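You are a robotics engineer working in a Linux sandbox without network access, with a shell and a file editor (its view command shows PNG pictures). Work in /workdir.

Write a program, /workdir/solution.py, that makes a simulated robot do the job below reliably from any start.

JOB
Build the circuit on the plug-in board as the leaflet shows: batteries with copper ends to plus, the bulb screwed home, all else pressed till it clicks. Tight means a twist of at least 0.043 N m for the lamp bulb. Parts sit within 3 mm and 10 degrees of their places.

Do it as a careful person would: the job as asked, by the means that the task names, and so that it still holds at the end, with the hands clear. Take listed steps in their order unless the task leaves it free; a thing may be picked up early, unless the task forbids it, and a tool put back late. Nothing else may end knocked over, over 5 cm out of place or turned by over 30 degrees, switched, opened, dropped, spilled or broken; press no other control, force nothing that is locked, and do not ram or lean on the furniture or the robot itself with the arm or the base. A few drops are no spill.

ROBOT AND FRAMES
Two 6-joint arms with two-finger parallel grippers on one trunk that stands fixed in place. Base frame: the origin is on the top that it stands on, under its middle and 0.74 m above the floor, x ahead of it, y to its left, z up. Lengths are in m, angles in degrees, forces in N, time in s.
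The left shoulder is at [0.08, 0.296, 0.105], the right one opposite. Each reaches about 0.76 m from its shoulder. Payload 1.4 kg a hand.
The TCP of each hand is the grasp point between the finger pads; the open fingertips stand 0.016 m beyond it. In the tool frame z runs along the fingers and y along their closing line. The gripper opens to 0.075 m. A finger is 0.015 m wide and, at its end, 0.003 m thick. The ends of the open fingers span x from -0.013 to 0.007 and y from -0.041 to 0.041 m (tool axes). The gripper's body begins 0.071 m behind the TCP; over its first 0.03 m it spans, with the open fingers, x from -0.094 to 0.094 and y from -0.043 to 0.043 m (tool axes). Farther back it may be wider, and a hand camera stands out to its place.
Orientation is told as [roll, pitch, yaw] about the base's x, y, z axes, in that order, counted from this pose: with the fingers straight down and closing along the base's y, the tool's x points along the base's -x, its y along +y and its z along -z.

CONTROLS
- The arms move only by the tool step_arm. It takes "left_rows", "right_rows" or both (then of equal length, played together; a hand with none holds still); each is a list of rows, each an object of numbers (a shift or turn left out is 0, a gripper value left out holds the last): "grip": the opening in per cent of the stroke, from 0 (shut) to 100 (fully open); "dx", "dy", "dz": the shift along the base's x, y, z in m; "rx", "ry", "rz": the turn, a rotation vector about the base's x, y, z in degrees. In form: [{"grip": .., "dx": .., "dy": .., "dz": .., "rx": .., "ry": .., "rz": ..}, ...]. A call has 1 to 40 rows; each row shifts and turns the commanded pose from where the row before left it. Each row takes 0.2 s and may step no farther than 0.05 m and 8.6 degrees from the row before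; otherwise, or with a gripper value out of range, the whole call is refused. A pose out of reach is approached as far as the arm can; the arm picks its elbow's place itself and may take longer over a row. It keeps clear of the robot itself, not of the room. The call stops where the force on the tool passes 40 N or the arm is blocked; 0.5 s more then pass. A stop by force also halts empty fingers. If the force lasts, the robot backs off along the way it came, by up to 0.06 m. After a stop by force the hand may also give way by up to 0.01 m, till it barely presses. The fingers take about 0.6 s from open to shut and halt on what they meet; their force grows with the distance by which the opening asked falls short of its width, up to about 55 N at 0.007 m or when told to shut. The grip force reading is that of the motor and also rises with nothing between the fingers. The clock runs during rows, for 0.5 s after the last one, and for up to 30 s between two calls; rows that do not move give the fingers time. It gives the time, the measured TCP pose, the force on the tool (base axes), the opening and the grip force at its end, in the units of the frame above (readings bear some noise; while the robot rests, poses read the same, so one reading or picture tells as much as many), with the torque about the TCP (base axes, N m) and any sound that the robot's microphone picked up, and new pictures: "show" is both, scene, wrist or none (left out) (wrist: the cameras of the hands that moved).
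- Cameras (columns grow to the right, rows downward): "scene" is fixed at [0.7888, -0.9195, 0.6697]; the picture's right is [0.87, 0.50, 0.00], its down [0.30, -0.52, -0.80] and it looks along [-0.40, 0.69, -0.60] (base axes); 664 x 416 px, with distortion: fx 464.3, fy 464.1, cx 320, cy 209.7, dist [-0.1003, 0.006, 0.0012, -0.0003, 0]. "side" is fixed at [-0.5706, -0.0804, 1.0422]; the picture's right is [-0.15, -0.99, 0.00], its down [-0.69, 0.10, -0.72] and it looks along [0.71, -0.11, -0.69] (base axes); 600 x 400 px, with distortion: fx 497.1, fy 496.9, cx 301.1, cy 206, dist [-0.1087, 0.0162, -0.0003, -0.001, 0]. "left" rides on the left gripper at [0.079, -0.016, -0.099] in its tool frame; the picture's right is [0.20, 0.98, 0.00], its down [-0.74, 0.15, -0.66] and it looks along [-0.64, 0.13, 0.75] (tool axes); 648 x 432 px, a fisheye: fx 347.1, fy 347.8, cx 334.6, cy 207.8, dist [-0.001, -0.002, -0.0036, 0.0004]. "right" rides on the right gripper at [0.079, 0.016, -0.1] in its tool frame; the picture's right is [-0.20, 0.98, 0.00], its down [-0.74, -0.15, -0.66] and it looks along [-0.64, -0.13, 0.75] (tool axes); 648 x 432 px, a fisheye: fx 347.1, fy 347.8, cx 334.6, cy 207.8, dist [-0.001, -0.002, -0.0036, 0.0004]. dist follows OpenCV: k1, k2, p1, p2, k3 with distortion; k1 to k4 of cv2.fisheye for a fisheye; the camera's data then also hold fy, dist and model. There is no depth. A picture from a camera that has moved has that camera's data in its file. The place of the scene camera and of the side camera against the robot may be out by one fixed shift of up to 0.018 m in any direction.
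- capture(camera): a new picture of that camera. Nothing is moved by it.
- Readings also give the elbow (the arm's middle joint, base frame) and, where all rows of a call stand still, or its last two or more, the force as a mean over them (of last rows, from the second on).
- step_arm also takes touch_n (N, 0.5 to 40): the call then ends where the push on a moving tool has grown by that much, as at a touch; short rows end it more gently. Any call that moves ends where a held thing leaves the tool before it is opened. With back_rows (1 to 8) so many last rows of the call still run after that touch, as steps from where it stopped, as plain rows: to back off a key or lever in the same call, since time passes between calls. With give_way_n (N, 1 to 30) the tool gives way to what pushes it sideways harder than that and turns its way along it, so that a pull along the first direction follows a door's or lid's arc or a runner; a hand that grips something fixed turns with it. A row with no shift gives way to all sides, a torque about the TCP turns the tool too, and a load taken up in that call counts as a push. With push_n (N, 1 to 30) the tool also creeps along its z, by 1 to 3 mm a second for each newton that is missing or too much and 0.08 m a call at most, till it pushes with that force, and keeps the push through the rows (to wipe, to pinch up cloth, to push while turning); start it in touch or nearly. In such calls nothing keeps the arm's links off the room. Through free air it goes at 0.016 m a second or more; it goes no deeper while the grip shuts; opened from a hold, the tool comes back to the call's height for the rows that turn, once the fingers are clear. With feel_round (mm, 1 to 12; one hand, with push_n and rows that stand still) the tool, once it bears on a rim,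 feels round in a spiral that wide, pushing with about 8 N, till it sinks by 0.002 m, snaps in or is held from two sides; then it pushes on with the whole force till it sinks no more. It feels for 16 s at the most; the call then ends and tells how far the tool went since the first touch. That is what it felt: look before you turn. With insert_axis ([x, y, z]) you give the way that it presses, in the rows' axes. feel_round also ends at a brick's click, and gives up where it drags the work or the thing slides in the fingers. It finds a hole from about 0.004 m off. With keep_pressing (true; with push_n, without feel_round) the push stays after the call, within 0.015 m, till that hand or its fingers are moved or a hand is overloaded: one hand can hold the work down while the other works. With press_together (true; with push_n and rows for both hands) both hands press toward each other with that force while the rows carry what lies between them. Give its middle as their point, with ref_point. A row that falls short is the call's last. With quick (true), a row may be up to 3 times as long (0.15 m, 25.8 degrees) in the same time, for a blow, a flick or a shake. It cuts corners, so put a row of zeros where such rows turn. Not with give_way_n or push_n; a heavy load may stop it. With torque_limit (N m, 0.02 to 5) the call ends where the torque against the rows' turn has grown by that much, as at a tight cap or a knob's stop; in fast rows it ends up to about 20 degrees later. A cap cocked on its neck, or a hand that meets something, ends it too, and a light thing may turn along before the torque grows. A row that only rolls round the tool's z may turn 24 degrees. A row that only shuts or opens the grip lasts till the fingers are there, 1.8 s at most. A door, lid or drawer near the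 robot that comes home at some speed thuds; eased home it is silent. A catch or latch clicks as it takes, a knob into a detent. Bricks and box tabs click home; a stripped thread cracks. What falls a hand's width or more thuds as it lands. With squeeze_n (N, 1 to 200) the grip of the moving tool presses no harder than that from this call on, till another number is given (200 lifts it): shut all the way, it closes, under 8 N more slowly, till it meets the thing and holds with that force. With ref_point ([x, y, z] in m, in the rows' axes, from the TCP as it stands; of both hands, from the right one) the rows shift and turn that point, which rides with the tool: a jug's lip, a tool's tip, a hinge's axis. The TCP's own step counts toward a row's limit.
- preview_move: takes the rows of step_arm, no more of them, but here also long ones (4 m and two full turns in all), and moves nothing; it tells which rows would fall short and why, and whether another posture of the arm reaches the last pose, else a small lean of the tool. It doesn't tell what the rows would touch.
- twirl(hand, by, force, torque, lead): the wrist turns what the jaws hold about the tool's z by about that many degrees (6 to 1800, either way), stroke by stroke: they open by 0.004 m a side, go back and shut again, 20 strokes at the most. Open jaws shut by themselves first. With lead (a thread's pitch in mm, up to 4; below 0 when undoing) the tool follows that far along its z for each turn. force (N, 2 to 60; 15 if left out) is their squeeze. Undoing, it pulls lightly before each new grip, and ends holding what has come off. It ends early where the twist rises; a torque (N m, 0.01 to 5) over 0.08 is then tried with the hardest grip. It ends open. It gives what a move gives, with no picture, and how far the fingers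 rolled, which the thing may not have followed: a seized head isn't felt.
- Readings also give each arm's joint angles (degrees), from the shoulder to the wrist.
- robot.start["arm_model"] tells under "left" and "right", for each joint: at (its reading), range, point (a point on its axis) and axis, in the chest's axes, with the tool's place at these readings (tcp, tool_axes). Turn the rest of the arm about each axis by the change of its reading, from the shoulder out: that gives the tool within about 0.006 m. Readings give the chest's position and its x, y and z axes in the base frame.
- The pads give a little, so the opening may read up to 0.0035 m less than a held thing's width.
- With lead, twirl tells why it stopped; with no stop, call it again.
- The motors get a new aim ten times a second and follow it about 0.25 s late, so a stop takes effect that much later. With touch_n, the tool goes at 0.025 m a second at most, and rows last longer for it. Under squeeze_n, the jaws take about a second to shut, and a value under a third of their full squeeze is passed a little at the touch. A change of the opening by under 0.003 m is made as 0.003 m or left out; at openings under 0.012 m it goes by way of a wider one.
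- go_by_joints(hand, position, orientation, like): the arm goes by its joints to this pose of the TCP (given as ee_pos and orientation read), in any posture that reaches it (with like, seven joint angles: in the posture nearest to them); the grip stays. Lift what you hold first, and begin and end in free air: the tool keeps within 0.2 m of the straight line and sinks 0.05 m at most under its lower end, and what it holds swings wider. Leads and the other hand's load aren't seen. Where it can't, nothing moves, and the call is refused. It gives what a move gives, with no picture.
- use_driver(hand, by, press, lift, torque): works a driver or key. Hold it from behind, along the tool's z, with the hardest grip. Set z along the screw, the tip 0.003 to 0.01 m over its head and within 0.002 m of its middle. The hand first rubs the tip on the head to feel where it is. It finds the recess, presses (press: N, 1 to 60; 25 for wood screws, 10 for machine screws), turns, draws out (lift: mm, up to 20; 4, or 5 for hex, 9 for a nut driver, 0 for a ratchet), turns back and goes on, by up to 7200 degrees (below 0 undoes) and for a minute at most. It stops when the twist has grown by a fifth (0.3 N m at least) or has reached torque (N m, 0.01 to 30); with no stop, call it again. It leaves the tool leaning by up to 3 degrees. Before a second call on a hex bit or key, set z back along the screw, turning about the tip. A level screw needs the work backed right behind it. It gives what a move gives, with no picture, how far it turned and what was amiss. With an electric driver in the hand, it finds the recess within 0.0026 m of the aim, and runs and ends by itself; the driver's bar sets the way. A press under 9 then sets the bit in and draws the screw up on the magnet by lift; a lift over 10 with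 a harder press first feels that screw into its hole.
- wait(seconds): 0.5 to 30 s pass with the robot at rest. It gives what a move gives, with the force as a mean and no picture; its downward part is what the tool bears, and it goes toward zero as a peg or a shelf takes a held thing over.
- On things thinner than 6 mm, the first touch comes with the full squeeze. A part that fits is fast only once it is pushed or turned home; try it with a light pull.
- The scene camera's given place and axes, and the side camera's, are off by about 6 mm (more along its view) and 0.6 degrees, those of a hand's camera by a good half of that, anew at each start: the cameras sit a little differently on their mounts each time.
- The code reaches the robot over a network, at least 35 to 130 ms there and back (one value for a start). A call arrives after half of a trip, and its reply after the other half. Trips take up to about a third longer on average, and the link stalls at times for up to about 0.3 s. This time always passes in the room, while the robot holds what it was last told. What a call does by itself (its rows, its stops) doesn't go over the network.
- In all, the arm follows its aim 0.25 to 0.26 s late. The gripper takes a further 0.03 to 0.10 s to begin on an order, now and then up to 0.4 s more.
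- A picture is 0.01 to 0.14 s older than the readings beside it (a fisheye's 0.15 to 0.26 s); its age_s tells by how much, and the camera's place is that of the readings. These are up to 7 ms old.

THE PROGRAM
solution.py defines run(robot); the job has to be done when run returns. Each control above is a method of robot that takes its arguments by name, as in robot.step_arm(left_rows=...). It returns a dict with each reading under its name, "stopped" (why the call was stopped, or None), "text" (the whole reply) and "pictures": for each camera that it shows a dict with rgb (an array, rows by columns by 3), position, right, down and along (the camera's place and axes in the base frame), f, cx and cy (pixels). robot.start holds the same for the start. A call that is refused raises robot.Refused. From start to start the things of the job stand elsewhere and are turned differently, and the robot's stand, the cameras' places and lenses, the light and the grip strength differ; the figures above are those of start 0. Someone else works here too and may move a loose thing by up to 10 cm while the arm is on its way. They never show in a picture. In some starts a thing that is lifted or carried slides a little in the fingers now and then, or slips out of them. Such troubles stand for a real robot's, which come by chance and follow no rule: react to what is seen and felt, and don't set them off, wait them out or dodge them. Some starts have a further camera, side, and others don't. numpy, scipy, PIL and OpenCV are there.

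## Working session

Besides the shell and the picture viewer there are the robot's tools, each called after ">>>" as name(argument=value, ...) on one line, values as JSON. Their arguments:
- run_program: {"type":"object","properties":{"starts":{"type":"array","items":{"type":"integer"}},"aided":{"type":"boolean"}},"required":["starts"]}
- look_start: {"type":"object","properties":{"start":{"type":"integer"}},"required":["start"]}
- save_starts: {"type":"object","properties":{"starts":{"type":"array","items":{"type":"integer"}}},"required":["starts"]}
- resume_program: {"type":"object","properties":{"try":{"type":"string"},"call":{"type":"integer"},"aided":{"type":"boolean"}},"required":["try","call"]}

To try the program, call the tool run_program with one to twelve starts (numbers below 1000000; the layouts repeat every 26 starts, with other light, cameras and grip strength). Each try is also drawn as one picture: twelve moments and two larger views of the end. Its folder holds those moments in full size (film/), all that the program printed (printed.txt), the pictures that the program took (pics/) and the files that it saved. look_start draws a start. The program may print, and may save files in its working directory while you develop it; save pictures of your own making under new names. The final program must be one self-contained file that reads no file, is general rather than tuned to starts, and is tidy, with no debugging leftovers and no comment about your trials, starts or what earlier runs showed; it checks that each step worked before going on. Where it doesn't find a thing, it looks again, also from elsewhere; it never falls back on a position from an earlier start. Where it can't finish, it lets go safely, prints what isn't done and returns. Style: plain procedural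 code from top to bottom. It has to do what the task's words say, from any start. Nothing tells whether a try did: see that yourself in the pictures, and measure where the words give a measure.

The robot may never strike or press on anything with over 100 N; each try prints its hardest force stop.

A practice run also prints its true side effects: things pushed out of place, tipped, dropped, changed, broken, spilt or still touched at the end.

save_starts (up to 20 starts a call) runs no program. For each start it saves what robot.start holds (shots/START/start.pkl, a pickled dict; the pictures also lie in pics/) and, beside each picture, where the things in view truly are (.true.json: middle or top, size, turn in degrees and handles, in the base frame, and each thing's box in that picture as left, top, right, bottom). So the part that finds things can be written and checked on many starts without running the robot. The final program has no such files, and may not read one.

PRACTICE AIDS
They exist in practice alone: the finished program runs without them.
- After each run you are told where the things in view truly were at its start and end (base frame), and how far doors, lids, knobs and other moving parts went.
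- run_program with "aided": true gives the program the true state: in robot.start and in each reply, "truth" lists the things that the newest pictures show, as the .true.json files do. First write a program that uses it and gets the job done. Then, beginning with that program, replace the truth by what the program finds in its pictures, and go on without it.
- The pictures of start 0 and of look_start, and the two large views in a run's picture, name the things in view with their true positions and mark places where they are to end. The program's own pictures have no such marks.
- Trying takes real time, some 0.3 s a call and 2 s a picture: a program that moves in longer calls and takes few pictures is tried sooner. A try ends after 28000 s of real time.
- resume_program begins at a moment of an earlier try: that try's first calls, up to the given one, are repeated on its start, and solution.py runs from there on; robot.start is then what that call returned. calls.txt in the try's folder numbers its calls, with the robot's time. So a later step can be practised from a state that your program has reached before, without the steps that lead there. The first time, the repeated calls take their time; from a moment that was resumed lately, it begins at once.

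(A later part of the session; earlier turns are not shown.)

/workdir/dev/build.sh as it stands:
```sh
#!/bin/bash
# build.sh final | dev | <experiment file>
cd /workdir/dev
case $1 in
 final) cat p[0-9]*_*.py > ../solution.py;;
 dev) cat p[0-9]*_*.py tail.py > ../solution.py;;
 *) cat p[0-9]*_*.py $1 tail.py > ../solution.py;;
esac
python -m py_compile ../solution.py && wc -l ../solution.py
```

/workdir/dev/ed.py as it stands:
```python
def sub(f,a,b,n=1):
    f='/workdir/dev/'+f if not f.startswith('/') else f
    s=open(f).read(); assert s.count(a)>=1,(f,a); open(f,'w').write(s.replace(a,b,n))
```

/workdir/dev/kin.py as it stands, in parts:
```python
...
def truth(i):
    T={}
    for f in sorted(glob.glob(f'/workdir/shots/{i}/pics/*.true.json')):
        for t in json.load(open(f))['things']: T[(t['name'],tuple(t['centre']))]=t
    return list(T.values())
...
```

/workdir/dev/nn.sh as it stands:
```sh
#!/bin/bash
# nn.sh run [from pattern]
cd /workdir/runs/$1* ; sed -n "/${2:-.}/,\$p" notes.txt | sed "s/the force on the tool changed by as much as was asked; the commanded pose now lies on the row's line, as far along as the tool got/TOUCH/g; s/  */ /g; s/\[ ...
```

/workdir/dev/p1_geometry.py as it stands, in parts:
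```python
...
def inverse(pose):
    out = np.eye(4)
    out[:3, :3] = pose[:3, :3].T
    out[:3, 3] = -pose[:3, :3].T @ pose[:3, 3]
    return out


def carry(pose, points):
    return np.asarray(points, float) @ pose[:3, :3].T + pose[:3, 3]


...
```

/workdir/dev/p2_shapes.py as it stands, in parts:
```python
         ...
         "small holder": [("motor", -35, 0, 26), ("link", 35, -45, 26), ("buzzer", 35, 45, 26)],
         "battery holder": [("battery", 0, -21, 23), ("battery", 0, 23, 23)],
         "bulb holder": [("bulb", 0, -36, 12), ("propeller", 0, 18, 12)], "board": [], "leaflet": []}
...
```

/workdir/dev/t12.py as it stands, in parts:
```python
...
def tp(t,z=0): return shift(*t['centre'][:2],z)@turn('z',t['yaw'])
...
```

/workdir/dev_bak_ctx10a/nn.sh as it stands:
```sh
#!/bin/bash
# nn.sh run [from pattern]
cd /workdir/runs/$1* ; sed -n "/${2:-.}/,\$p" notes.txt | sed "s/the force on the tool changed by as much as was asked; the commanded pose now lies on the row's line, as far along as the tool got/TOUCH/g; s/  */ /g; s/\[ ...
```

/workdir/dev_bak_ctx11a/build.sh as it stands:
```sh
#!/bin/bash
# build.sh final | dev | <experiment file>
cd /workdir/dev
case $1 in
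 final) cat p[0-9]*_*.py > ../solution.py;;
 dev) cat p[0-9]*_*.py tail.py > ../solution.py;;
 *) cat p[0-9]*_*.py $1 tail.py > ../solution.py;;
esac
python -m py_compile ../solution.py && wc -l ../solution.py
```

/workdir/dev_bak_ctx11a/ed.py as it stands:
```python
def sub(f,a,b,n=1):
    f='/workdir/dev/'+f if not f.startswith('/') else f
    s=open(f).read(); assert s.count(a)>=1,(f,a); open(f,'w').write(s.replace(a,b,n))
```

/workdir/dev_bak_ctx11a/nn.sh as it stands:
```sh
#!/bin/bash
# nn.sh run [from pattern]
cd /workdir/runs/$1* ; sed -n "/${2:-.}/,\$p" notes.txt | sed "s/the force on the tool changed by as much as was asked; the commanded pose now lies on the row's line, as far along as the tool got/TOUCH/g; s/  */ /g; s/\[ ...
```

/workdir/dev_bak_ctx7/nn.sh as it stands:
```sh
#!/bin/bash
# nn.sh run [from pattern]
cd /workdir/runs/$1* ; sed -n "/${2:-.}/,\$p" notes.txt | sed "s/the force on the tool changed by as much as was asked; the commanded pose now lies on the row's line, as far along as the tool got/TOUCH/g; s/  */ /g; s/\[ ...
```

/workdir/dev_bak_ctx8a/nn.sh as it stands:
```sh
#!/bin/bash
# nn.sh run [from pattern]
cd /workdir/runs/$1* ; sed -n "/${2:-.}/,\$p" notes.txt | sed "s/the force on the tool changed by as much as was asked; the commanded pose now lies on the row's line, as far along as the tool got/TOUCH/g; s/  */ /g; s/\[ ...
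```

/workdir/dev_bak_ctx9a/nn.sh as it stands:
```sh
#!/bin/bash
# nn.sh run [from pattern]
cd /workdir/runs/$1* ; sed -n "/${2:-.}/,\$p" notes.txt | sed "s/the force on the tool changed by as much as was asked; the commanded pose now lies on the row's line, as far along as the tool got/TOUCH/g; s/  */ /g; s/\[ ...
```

```bash
cd /workdir/dev && ./nn.sh 036 . 150 | grep -v "detect\|follow board\|advance"; echo "034_start432/cp_step9.pkl 10" > resume.txt
```

```text
0 t62 checkpoint step0
2 t67 follow battery holder [2.34 0.63 -1.97 0. 0.31 -0.69] 0.76 204 0.91 z -3.1
2 t67 learn battery holder [763.37 -359.27 -3.1 ] -38.77 share 0.76 204 col 0.91 [-0. -0.2 0.94 0.86 -0.83 2.39]
5 t74 follow battery holder [-4.43 -4.74 3.46 0.61 0.33 1.2 ] 0.66 285 0.83 z 1.6
5 t74 refit_part battery [-4.58 1.56 0.81 -0.19 -0.26 -1.38] 0.59 93 0.89
7 t76 follow battery holder [-3.37 1.35 0.68 -0.26 0.39 -0.62] 0.73 312 0.86 z 2.38
7 t76 refit_part battery [-3.77 1.71 0.4 -0.2 -0.26 -0.54] 0.53 108 0.9
10 t80 take battery gap 13.0 miss [-2.47 0. -1.38 -0. -0.11 -0. ]
13 t86 refit_part battery F [1.93 -0.32 0.91 -0. -0.03 -0. ] 0.42 77 0.7
15 t87 refit_part battery F [1.72 -0.94 0.7 -0. -0.02 -0. ] 0.42 78 0.69
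18 t92 move insert z 53.62 sl 35.51 n 2 F [-0.4 -0.5 0.8] T [-0.05 0.08 0. ]
18 t92 insert battery slant 35.51 [1.5 0.44 5.45 0.43 -0.2 -0.13] F [-0.4 -0.5 0.8]
22 t96 refit_part battery [0.2 0.35 1.68 -0.06 -0.13 0.7 ] 0.49 93 0.83
25 t99 refit_part battery [-0.29 -0.31 -0.64 -0.01 -0.04 0.9 ] 0.68 97 0.98
27 t100 refit_part battery [-0.04 0.08 -0.18 -0.04 -0.1 0.11] 0.7 106 0.99
29 t103 take battery gap 13.2 miss [-0.4 0. 2.02 0. 0.14 0. ]
30 t103 ! play<move<w<press_home {'heard': 'snap'}
30 t105 move press_home z 40.61 sl 0.53 n 1 F [1.9 1.2 12.2] T [-0.08 0.08 -0.05]
31 t106 press_home battery True [-0.84 -0.34 -0.45] turn [-0.03 0.22 -0.1 ] F [-1.7 -0.5 -0.3]
34 t109 refit_part battery [0.01 0.24 -1.3 -0.05 -0.08 0.59] 0.62 101 0.98
34 t109 install battery DONE
34 t109 checkpoint step1
37 t115 follow battery holder [1.58 -1.65 -0.04 -0.68 0.21 -0.64] 0.69 271 0.91 z 2.27
37 t115 refit_part battery [-1.2 1.57 -0.1 -0.11 -0.14 -0.04] 0.58 86 0.9
39 t117 follow battery holder [-0.65 1.43 0.16 -0.26 -0.27 -0.42] 0.66 292 0.87 z 2.46
39 t117 refit_part battery [-0.73 2.11 -1.29 -0.06 -0.07 1.82] 0.5 96 0.68
42 t121 take battery gap 13.0 miss [-1.93 0. -0.3 -0. -0.37 -0. ]
45 t127 refit_part battery F [0.6 -0.42 0.28 -0. -0.01 -0. ] 0.4 42 0.85
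45 t127 insert Trouble: the battery has slid in the fingers
50 t137 set_down battery [280.24 -411.04 10.39]
52 t140 patches battery wrist 1 [272. -410. 0.]
54 t141 patches battery wrist 1 [269. -410. 0.]
56 t144 refit_part battery [-0.88 -2.04 0.37 -0.17 -2.36 0.12] 0.79 57 0.8
56 t144 refit_part battery [-0.82 -1.84 0.35 -0.08 -1.98 -0.58] 0.77 57 0.8
56 t144 refit_part battery [-4.08 -1.85 -1.78 0.28 1.44 -2.79] 0.49 61 0.71
56 t144 refit_part battery [-1.43 -2.04 0.17 0.01 -2.38 -0.21] 0.81 54 0.8
56 t144 identify battery True [275.95 -412.22 7.61] tilt 1.46 None
59 t147 refit_part battery [0.5 2.28 -0.26 -0.07 0.24 -0.16] 0.78 101 0.97
61 t149 refit_part battery [-0.51 -0.14 0.64 -0.17 0.34 -0.07] 0.82 115 0.99
63 t151 take battery gap 13.1 miss [-0.51 0. 0.28 0. 0.3 0. ]
66 t156 refit_part battery F [-0.1 0.39 0.21 -0. 0. 0.01] 0.9 68 0.54
68 t157 refit_part battery F [-0.03 0.34 0.28 -0. -0.01 0.01] 0.78 68 0.61
71 t162 move insert z 51.72 sl 0.78 n 2 F [0.5 0.4 0.7] T [-0.05 0.04 0.01]
71 t162 insert battery slant 0.78 [-0.99 0.19 6.66 0.45 -0.05 0.21] F [0.5 0.4 0.7]
72 t162 ! play<move<w<press_home {'heard': 'snap'}
72 t163 move press_home z 43.06 sl 0.69 n 1 F [-2. 0.2 11.5] T [-0.11 -0.22 -0.02]
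73 t164 press_home battery True [-1.2 -0.04 -0.4 ] turn [0.2 -0.07 0.3 ] F [0. 0.7 -0.2]
76 t167 refit_part battery [0.02 0.22 -1.74 -0.01 -0.05 -0.17] 0.6 90 0.98
76 t167 install battery DONE
76 t167 checkpoint end
```

>>> resume_program(try="034_start432", call=257)

```text
start 432: the program ran to its end; ended at 580 s after 153 calls; force stops 0; side effects: none; picture: runs/037_start432/film.png
truly, at the start (base frame, m): circuit board middle [0.34, 0.288, 0.02], turned -147.0 degrees; battery middle [0.099, -0.032, 0.023], turned -153.0 degrees; battery middle [0.119, -0.071, 0.023], turned -153.0 degrees; switch block middle [0.111, 0.131, 0.035], turned -145.0 degrees; link block middle [0.496, 0.441, 0.03], turned -148.0 degrees; lamp block middle [0.176, 0.177, 0.036], turned -145.0 degrees; motor block middle [0.579, 0.44, 0.048], turned -148.0 degrees; link block middle [0.222, 0.111, 0.03], turned -145.0 degrees; link block middle [0.157, 0.065, 0.03], turned -145.0 degrees; buzzer block middle [0.543, 0.365, 0.035], turned -148.0 degrees; lamp bulb middle [0.62, 0.608, 0.03], turned -140.0 degrees; toy propeller middle [0.651, 0.563, 0.023], turned -140.0 degrees; small block holder middle [0.549, 0.421, 0.013], turned -148.0 degrees; battery holder middle [0.108, -0.051, 0.011], turned -153.0 degrees; leaflet middle [0.488, 0.01, 0.133], turned -135.0 degrees; large block holder middle [0.166, 0.121, 0.013], turned -145.0 degrees
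truly, at the end (base frame, m): circuit board middle [0.339, 0.288, 0.02], turned -148.0 degrees; battery middle [0.439, 0.27, 0.033], turned -147.0 degrees; battery middle [0.387, 0.236, 0.033], turned -148.0 degrees; switch block middle [0.319, 0.193, 0.031], turned 33.0 degrees; link block middle [0.342, 0.372, 0.026], turned -147.0 degrees; lamp block middle [0.311, 0.243, 0.032], turned -147.0 degrees; motor block middle [0.367, 0.333, 0.044], turned -148.0 degrees; link block middle [0.286, 0.281, 0.026], turned -147.0 degrees; link block middle [0.392, 0.294, 0.026], turned 33.0 degrees; buzzer block middle [0.261, 0.32, 0.031], turned -148.0 degrees; lamp bulb middle [0.311, 0.243, 0.06], turned 144.0 degrees; toy propeller middle [0.364, 0.33, 0.08], turned -139.0 degrees
calls 154 pics 26 real 374 cpu 15
```

```bash
cd /workdir/dev && cat > t72.py <<'E'
from t12 import *
out=[]
for i in range(26):
    T=truth(i); H=[t for t in T if t['name']=='battery holder']; B=[t for t in T if t['name']=='battery']
    if H and len(B)==2: out.append(sorted([carry(inverse(tp(H[0])),b['centre'])*1e3 for b in B],key=lambda p:p[1])); print(i,np.round(out[-1],1).ravel(),H[0]['yaw'],[(b['yaw'],b['tilt'],b['size']) for b in B])
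print(np.mean(out,0))
E
python t72.py; ./nn.sh 037 . 130 | grep -v "detect\|follow\|advance" | awk 'NR<12 || /propeller|Trouble/' | head -50
```

```text
8 [ -1.3 -21.   23.   -0.8  23.3  23. ] -61.0 [(-61.0, 9, [0.048, 0.014, 0.014]), (-61.0, 9, [0.048, 0.014, 0.014])]
13 [ -0.7 -20.6  23.   -0.8  23.8  23. ] -149.0 [(-149.0, 9, [0.048, 0.014, 0.014]), (-149.0, 9, [0.048, 0.014, 0.014])]
16 [ -0.6 -21.   23.   -0.7  22.8  23. ] -153.0 [(-153.0, 9, [0.048, 0.014, 0.014]), (-153.0, 9, [0.048, 0.014, 0.014])]
19 [ -0.7 -20.6  23.   -0.6  23.3  23. ] -27.0 [(-27.0, 9, [0.048, 0.014, 0.014]), (-27.0, 9, [0.048, 0.014, 0.014])]
22 [ -0.7 -20.6  23.   -0.9  23.3  23. ] -102.0 [(-102.0, 9, [0.048, 0.014, 0.014]), (-102.0, 9, [0.048, 0.014, 0.014])]
[[ -0.8233 -20.7512  23.    ]
 [ -0.7712  23.3086  23.    ]]
0 t336 checkpoint step9
2 t338 learn bulb holder [647.52 578.05 -0.74] -140.21 share 0.77 212 col 0.71 [-0. 0.63 0.05 -0.2 -0.84 1.97]
5 t342 refit_part bulb [0.74 0.3 0.23 -0.05 -0.03 0.06] 0.76 63 0.67
7 t343 refit_part bulb [-0.62 -0.41 -0.06 -0. -0.02 0.02] 0.46 67 0.55
9 t348 take bulb gap 19.0 miss [-0.13 -0. 3.27 -0. -0.42 0. ]
12 t354 refit_part bulb F [-1.14 -0.01 0.66 0.6 -0.71 -0.63] 0.73 70 0.17
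14 t356 refit_part bulb F [1.22 -0.4 -0.84 0.09 1.89 -0.14] 0.54 69 0.14
17 t362 move insert z 78.16 sl 48.49 n 2 F [-0.4 -0.3 4.3] T [-0.01 0.1 -0.01]
17 t362 insert bulb slant 48.49 [-2.35 2.1 6.77 0.87 1.01 0.26] F [-0.4 -0.3 4.3]
19 t366 twist h 6.77 12 (84, True) Tz 0.04
24 t377 refit_part bulb [0.16 -0.22 0.36 0.05 0.08 0.04] 0.97 64 0.99
124 t542 refit_part propeller [-0.2 0.02 -0.13 -0.18 0.1 -0.28] 0.76 127 0.63
126 t543 refit_part propeller [-0.69 -0.09 0.07 -0.11 0.04 -0.06] 0.72 120 0.5
128 t546 take propeller gap 13.5 miss [-0.74 0. 0.8 0. -0.38 0. ]
131 t551 refit_part propeller F [0.24 -0.1 -0.29 -0.01 -0.03 0.01] 0.7 109 0.42
133 t553 refit_part propeller F [0.14 -0.2 -0.24 -0.01 -0.02 0. ] 0.56 109 0.43
136 t556 insert propeller slant 49.24 [0.4 -0.27 4.86 0.19 -0.02 -0.05] F [-1.8 -1. 7.1]
140 t561 refit_part propeller [-0.01 0.13 0.71 -0. 0.01 -0.24] 0.18 108 0.72
143 t567 refit_part propeller [-0.06 -0.19 -5.26 -0. 0.12 -0.96] 0.82 131 1.0
145 t568 refit_part propeller [-0.05 0.3 -0.3 0.1 0.13 -0.15] 0.82 152 0.99
147 t571 take propeller gap 13.5 miss [-0.07 -0. -1. -0. -0.11 -0. ]
149 t574 press_home propeller True [0.27 -0.07 -1.91] turn [-0.1 0.01 -0. ] F [-1.5 -1.4 -1.3]
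152 t576 refit_part propeller [-0. 0.12 -1.76 0.06 0.2 -0.96] 0.79 141 1.0
152 t576 install propeller DONE
```

```bash
cd /workdir/dev && python - <<'E'
from ed import sub
sub('p2_shapes.py','[("battery", 0, -21, 23), ("battery", 0, 23, 23)]','[("battery", -1, -21, 23), ("battery", -1, 23, 23)]')
E
./build.sh dev
```

```text
1962 ../solution.py
```

>>> run_program(starts=[459,443,448,455,453,451])

```text
start 459: the program ran to its end; ended at 533 s after 408 calls; force stops 0; side effects: none; picture: runs/038_start459/film.png
truly, at the start (base frame, m): circuit board middle [0.371, -0.209, 0.02], turned -29.0 degrees; battery middle [0.724, -0.412, 0.023], turned -23.0 degrees; battery middle [0.741, -0.372, 0.023], turned -23.0 degrees; switch block middle [0.507, -0.477, 0.035], turned -38.0 degrees; link block middle [0.224, -0.05, 0.03], turned -41.0 degrees; lamp block middle [0.443, -0.428, 0.036], turned -38.0 degrees; motor block middle [0.2, 0.03, 0.048], turned -41.0 degrees; link block middle [0.493, -0.364, 0.03], turned -38.0 degrees; link block middle [0.556, -0.413, 0.03], turned -38.0 degrees; buzzer block middle [0.283, 0.018, 0.035], turned -41.0 degrees; lamp bulb middle [0.118, 0.123, 0.03], turned -65.0 degrees; toy propeller middle [0.169, 0.141, 0.023], turned -65.0 degrees; large block holder middle [0.5, -0.421, 0.013], turned -38.0 degrees; bulb holder middle [0.15, 0.138, 0.011], turned -65.0 degrees; small block holder middle [0.227, 0.007, 0.013], turned -41.0 degrees; leaflet middle [0.57, -0.044, 0.133], turned -44.0 degrees
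truly, at the end (base frame, m): circuit board middle [0.372, -0.209, 0.02], turned -29.0 degrees; battery middle [0.339, -0.113, 0.036], turned -27.0 degrees; battery middle [0.394, -0.142, 0.033], turned -28.0 degrees; switch block middle [0.464, -0.181, 0.031], turned -28.0 degrees; link block middle [0.341, -0.166, 0.026], turned 151.0 degrees; lamp block middle [0.425, -0.212, 0.032], turned -29.0 degrees; motor block middle [0.318, -0.206, 0.044], turned -29.0 degrees; link block middle [0.403, -0.252, 0.026], turned -29.0 degrees; link block middle [0.556, -0.413, 0.03], turned -38.0 degrees; buzzer block middle [0.283, 0.018, 0.035], turned -41.0 degrees; lamp bulb middle [0.118, 0.123, 0.03], turned -65.0 degrees; toy propeller middle [0.169, 0.141, 0.023], turned -65.0 degrees
the battery has slid in the fingers; trying again
the buzzer can't be gripped; trying again
the buzzer can't be gripped; trying again
the buzzer can't be gripped; trying again
the buzzer can't be gripped; trying again
Giving up: the buzzer can't be gripped.
Not done: buzzer at (48, -69) mm, link at (-48, -69) mm, bulb at (48, 23) mm, propeller at (-48, -23) mm.
calls 409 pics 115 real 820 cpu 130

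start 443: the program ran to its end; ended at 778 s after 558 calls; force stops 0; side effects: none; picture: runs/038_start443/film.png
truly, at the start (base frame, m): circuit board middle [0.372, -0.184, 0.02], turned -46.0 degrees; battery middle [0.731, -0.418, 0.023], turned -25.0 degrees; battery middle [0.749, -0.378, 0.023], turned -25.0 degrees; switch block middle [0.493, -0.448, 0.035], turned -61.0 degrees; link block middle [0.192, -0.113, 0.03], turned -39.0 degrees; lamp block middle [0.454, -0.378, 0.036], turned -61.0 degrees; motor block middle [0.166, -0.033, 0.048], turned -39.0 degrees; link block middle [0.523, -0.339, 0.03], turned -61.0 degrees; link block middle [0.563, -0.409, 0.03], turned -61.0 degrees; buzzer block middle [0.249, -0.043, 0.035], turned -39.0 degrees; lamp bulb middle [0.122, 0.126, 0.03], turned -59.0 degrees; toy propeller middle [0.17, 0.15, 0.023], turned -59.0 degrees; bulb holder middle [0.153, 0.145, 0.011], turned -59.0 degrees; leaflet middle [0.512, 0.06, 0.133], turned -46.0 degrees; small block holder middle [0.193, -0.056, 0.013], turned -39.0 degrees; large block holder middle [0.508, -0.394, 0.013], turned -61.0 degrees
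truly, at the end (base frame, m): circuit board middle [0.372, -0.184, 0.02], turned -46.0 degrees; battery middle [0.37, -0.082, 0.033], turned -46.0 degrees; battery middle [0.413, -0.127, 0.033], turned -46.0 degrees; switch block middle [0.469, -0.185, 0.031], turned -46.0 degrees; link block middle [0.355, -0.133, 0.026], turned 134.0 degrees; lamp block middle [0.422, -0.203, 0.032], turned -46.0 degrees; motor block middle [0.322, -0.165, 0.044], turned -46.0 degrees; link block middle [0.388, -0.235, 0.026], turned -46.0 degrees; link block middle [0.289, -0.197, 0.026], turned -46.0 degrees; buzzer block middle [0.355, -0.266, 0.031], turned 134.0 degrees; lamp bulb middle [0.422, -0.203, 0.06], turned -56.0 degrees; toy propeller middle [0.318, -0.163, 0.08], turned 143.0 degrees
the battery needs another grip; trying again
The circuit is built.
calls 559 pics 132 real 1134 cpu 70

start 448: the program ran to its end; ended at 26 s after 16 calls; force stops 0; side effects: none; picture: runs/038_start448/film.png
truly, at the start (base frame, m): circuit board middle [0.39, -0.183, 0.02], turned -56.0 degrees; battery middle [0.714, -0.451, 0.023], turned -33.0 degrees; battery middle [0.738, -0.414, 0.023], turned -33.0 degrees; switch block middle [0.502, -0.472, 0.035], turned -48.0 degrees; link block middle [0.197, -0.079, 0.03], turned -51.0 degrees; lamp block middle [0.449, -0.412, 0.036], turned -48.0 degrees; motor block middle [0.187, 0.003, 0.048], turned -51.0 degrees; link block middle [0.508, -0.359, 0.03], turned -48.0 degrees; link block middle [0.562, -0.418, 0.03], turned -48.0 degrees; buzzer block middle [0.266, -0.022, 0.035], turned -51.0 degrees; lamp bulb middle [0.093, 0.061, 0.03], turned -48.0 degrees; toy propeller middle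 [0.137, 0.094, 0.023], turned -48.0 degrees; large block holder middle [0.505, -0.415, 0.013], turned -48.0 degrees; leaflet middle [0.602, -0.043, 0.133], turned -40.0 degrees; small block holder middle [0.209, -0.024, 0.013], turned -51.0 degrees; bulb holder middle [0.12, 0.085, 0.011], turned -48.0 degrees
truly, at the end (base frame, m): circuit board middle [0.39, -0.183, 0.02], turned -56.0 degrees; battery middle [0.714, -0.451, 0.023], turned -33.0 degrees; battery middle [0.738, -0.414, 0.023], turned -33.0 degrees; switch block middle [0.502, -0.472, 0.035], turned -48.0 degrees; link block middle [0.197, -0.079, 0.03], turned -51.0 degrees; lamp block middle [0.449, -0.412, 0.036], turned -48.0 degrees; motor block middle [0.187, 0.003, 0.048], turned -51.0 degrees; link block middle [0.562, -0.418, 0.03], turned -48.0 degrees; buzzer block middle [0.266, -0.022, 0.035], turned -51.0 degrees; lamp bulb middle [0.093, 0.061, 0.03], turned -48.0 degrees; toy propeller middle [0.137, 0.094, 0.023], turned -48.0 degrees
Giving up: the board can't be found.
Not done: battery at (-12, 69) mm, battery at (-74, 69) mm, switch at (68, 69) mm, lamp at (48, 23) mm, link at (-48, 23) mm, link at (48, -23) mm, motor at (-48, -23) mm, buzzer at (48, -69) mm, link at (-48, -69) mm, bulb at (48, 23) mm, propeller at (-48, -23) mm.
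calls 17 pics 6 real 31 cpu 3

start 455: the program ran to its end; ended at 602 s after 421 calls; force stops 0; side effects: none; picture: runs/038_start455/film.png
truly, at the start (base frame, m): circuit board middle [0.326, 0.236, 0.02], turned -130.0 degrees; battery middle [0.08, -0.106, 0.023], turned -149.0 degrees; battery middle [0.103, -0.144, 0.023], turned -149.0 degrees; switch block middle [0.062, 0.08, 0.035], turned -127.0 degrees; link block middle [0.375, 0.473, 0.03], turned -128.0 degrees; lamp block middle [0.111, 0.143, 0.036], turned -127.0 degrees; motor block middle [0.453, 0.5, 0.048], turned -128.0 degrees; link block middle [0.174, 0.095, 0.03], turned -127.0 degrees; link block middle [0.126, 0.031, 0.03], turned -127.0 degrees; buzzer block middle [0.446, 0.418, 0.035], turned -128.0 degrees; lamp bulb middle [0.526, 0.582, 0.03], turned -114.0 degrees; toy propeller middle [0.574, 0.557, 0.023], turned -114.0 degrees; battery holder middle [0.09, -0.124, 0.011], turned -149.0 degrees; small block holder middle [0.432, 0.473, 0.013], turned -128.0 degrees; bulb holder middle [0.559, 0.568, 0.011], turned -114.0 degrees; large block holder middle [0.118, 0.087, 0.013], turned -127.0 degrees
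truly, at the end (base frame, m): circuit board middle [0.325, 0.235, 0.02], turned -130.0 degrees; battery middle [0.426, 0.247, 0.033], turned -131.0 degrees; battery middle [0.386, 0.2, 0.033], turned -131.0 degrees; switch block middle [0.334, 0.138, 0.031], turned 48.0 degrees; link block middle [0.374, 0.256, 0.026], turned -131.0 degrees; lamp block middle [0.312, 0.183, 0.032], turned 49.0 degrees; motor block middle [0.339, 0.286, 0.044], turned -131.0 degrees; link block middle [0.277, 0.213, 0.026], turned 49.0 degrees; link block middle [0.304, 0.316, 0.026], turned -131.0 degrees; buzzer block middle [0.242, 0.243, 0.031], turned -130.0 degrees; lamp bulb middle [0.312, 0.183, 0.06], turned -179.0 degrees; toy propeller middle [0.335, 0.283, 0.08], turned -143.0 degrees
The circuit is built.
calls 422 pics 101 real 874 cpu 41

start 453: the program ran to its end; ended at 779 s after 568 calls; force stops 0; side effects: none; picture: runs/038_start453/film.png
truly, at the start (base frame, m): circuit board middle [0.412, -0.17, 0.02], turned -42.0 degrees; battery middle [0.741, -0.393, 0.023], turned -52.0 degrees; battery middle [0.776, -0.365, 0.023], turned -52.0 degrees; switch block middle [0.496, -0.457, 0.035], turned -63.0 degrees; link block middle [0.185, -0.09, 0.03], turned -53.0 degrees; lamp block middle [0.46, -0.385, 0.036], turned -63.0 degrees; motor block middle [0.179, -0.007, 0.048], turned -53.0 degrees; link block middle [0.532, -0.349, 0.03], turned -63.0 degrees; link block middle [0.568, -0.421, 0.03], turned -63.0 degrees; buzzer block middle [0.257, -0.036, 0.035], turned -53.0 degrees; lamp bulb middle [0.061, 0.097, 0.03], turned -52.0 degrees; toy propeller middle [0.106, 0.127, 0.023], turned -52.0 degrees; large block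 holder middle [0.514, -0.403, 0.013], turned -63.0 degrees; leaflet middle [0.602, -0.01, 0.133], turned -41.0 degrees; small block holder middle [0.2, -0.035, 0.013], turned -53.0 degrees; bulb holder middle [0.089, 0.119, 0.011], turned -52.0 degrees
truly, at the end (base frame, m): circuit board middle [0.412, -0.17, 0.02], turned -42.0 degrees; battery middle [0.449, -0.11, 0.033], turned -41.0 degrees; battery middle [0.403, -0.069, 0.033], turned -41.0 degrees; switch block middle [0.509, -0.164, 0.031], turned -42.0 degrees; link block middle [0.392, -0.121, 0.026], turned 138.0 degrees; lamp block middle [0.463, -0.185, 0.032], turned -42.0 degrees; motor block middle [0.361, -0.155, 0.044], turned 138.0 degrees; link block middle [0.433, -0.219, 0.026], turned -42.0 degrees; link block middle [0.33, -0.189, 0.026], turned -42.0 degrees; buzzer block middle [0.402, -0.254, 0.031], turned 137.0 degrees; lamp bulb middle [0.463, -0.185, 0.06], turned -163.0 degrees; toy propeller middle [0.359, -0.159, 0.08], turned -112.0 degrees
The circuit is built.
calls 569 pics 131 real 1144 cpu 65

start 451: the program ran to its end; ended at 159 s after 80 calls; force stops 0; side effects: none; picture: runs/038_start451/film.png
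truly, at the start (base frame, m): circuit board middle [0.4, -0.163, 0.02], turned -40.0 degrees; battery middle [0.714, -0.416, 0.023], turned -39.0 degrees; battery middle [0.742, -0.381, 0.023], turned -39.0 degrees; switch block middle [0.536, -0.466, 0.035], turned -38.0 degrees; link block middle [0.146, -0.157, 0.03], turned -45.0 degrees; lamp block middle [0.474, -0.417, 0.036], turned -38.0 degrees; motor block middle [0.128, -0.076, 0.048], turned -45.0 degrees; link block middle [0.523, -0.354, 0.03], turned -38.0 degrees; link block middle [0.586, -0.404, 0.03], turned -38.0 degrees; buzzer block middle [0.21, -0.093, 0.035], turned -45.0 degrees; lamp bulb middle [0.178, 0.086, 0.03], turned -68.0 degrees; toy propeller middle [0.229, 0.103, 0.023], turned -68.0 degrees; large block holder middle [0.53, -0.41, 0.013], turned -38.0 degrees; bulb holder middle [0.211, 0.1, 0.011], turned -68.0 degrees; small block holder middle [0.153, -0.1, 0.013], turned -45.0 degrees; leaflet middle [0.662, -0.079, 0.133], turned -50.0 degrees
truly, at the end (base frame, m): circuit board middle [0.4, -0.164, 0.02], turned -40.0 degrees; battery middle [0.435, -0.103, 0.033], turned -40.0 degrees; battery middle [0.742, -0.382, 0.023], turned -40.0 degrees; switch block middle [0.536, -0.466, 0.035], turned -38.0 degrees; link block middle [0.146, -0.157, 0.03], turned -45.0 degrees; lamp block middle [0.474, -0.417, 0.036], turned -38.0 degrees; motor block middle [0.128, -0.076, 0.048], turned -45.0 degrees; link block middle [0.523, -0.354, 0.03], turned -38.0 degrees; link block middle [0.586, -0.404, 0.03], turned -38.0 degrees; buzzer block middle [0.21, -0.093, 0.035], turned -45.0 degrees; lamp bulb middle [0.178, 0.086, 0.03], turned -68.0 degrees; toy propeller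 middle [0.229, 0.103, 0.023], turned -68.0 degrees
the battery has slid in the fingers; trying again
the battery has slid in the fingers; trying again
the battery can't be gripped; trying again
the battery can't be gripped; trying again
the battery can't be gripped; trying again
the battery can't be gripped; trying again
Giving up: the battery can't be gripped.
Not done: battery at (-74, 69) mm, switch at (68, 69) mm, lamp at (48, 23) mm, link at (-48, 23) mm, link at (48, -23) mm, motor at (-48, -23) mm, buzzer at (48, -69) mm, link at (-48, -69) mm, bulb at (48, 23) mm, propeller at (-48, -23) mm.
calls 81 pics 29 real 579 cpu 415
```

```bash
cd /workdir && cp -r dev dev_bak_ctx12a && ls runs | tail -15 && wc -l dev/p[0-9]*_*.py
```

```text
034_start418
034_start419
034_start421
034_start432
034_start434
034_start436
035_start434
036_start436
037_start432
038_start443
038_start448
038_start451
038_start453
038_start455
038_start459
  136 dev/p1_geometry.py
  121 dev/p2_shapes.py
  208 dev/p3_vision.py
  120 dev/p4_finding.py
  293 dev/p5_moving.py
  305 dev/p6_looking.py
  114 dev/p7_gripping.py
  242 dev/p8_handling.py
  156 dev/p9a_strays.py
   73 dev/p9b_room.py
  129 dev/p9c_job.py
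 1897 total
```

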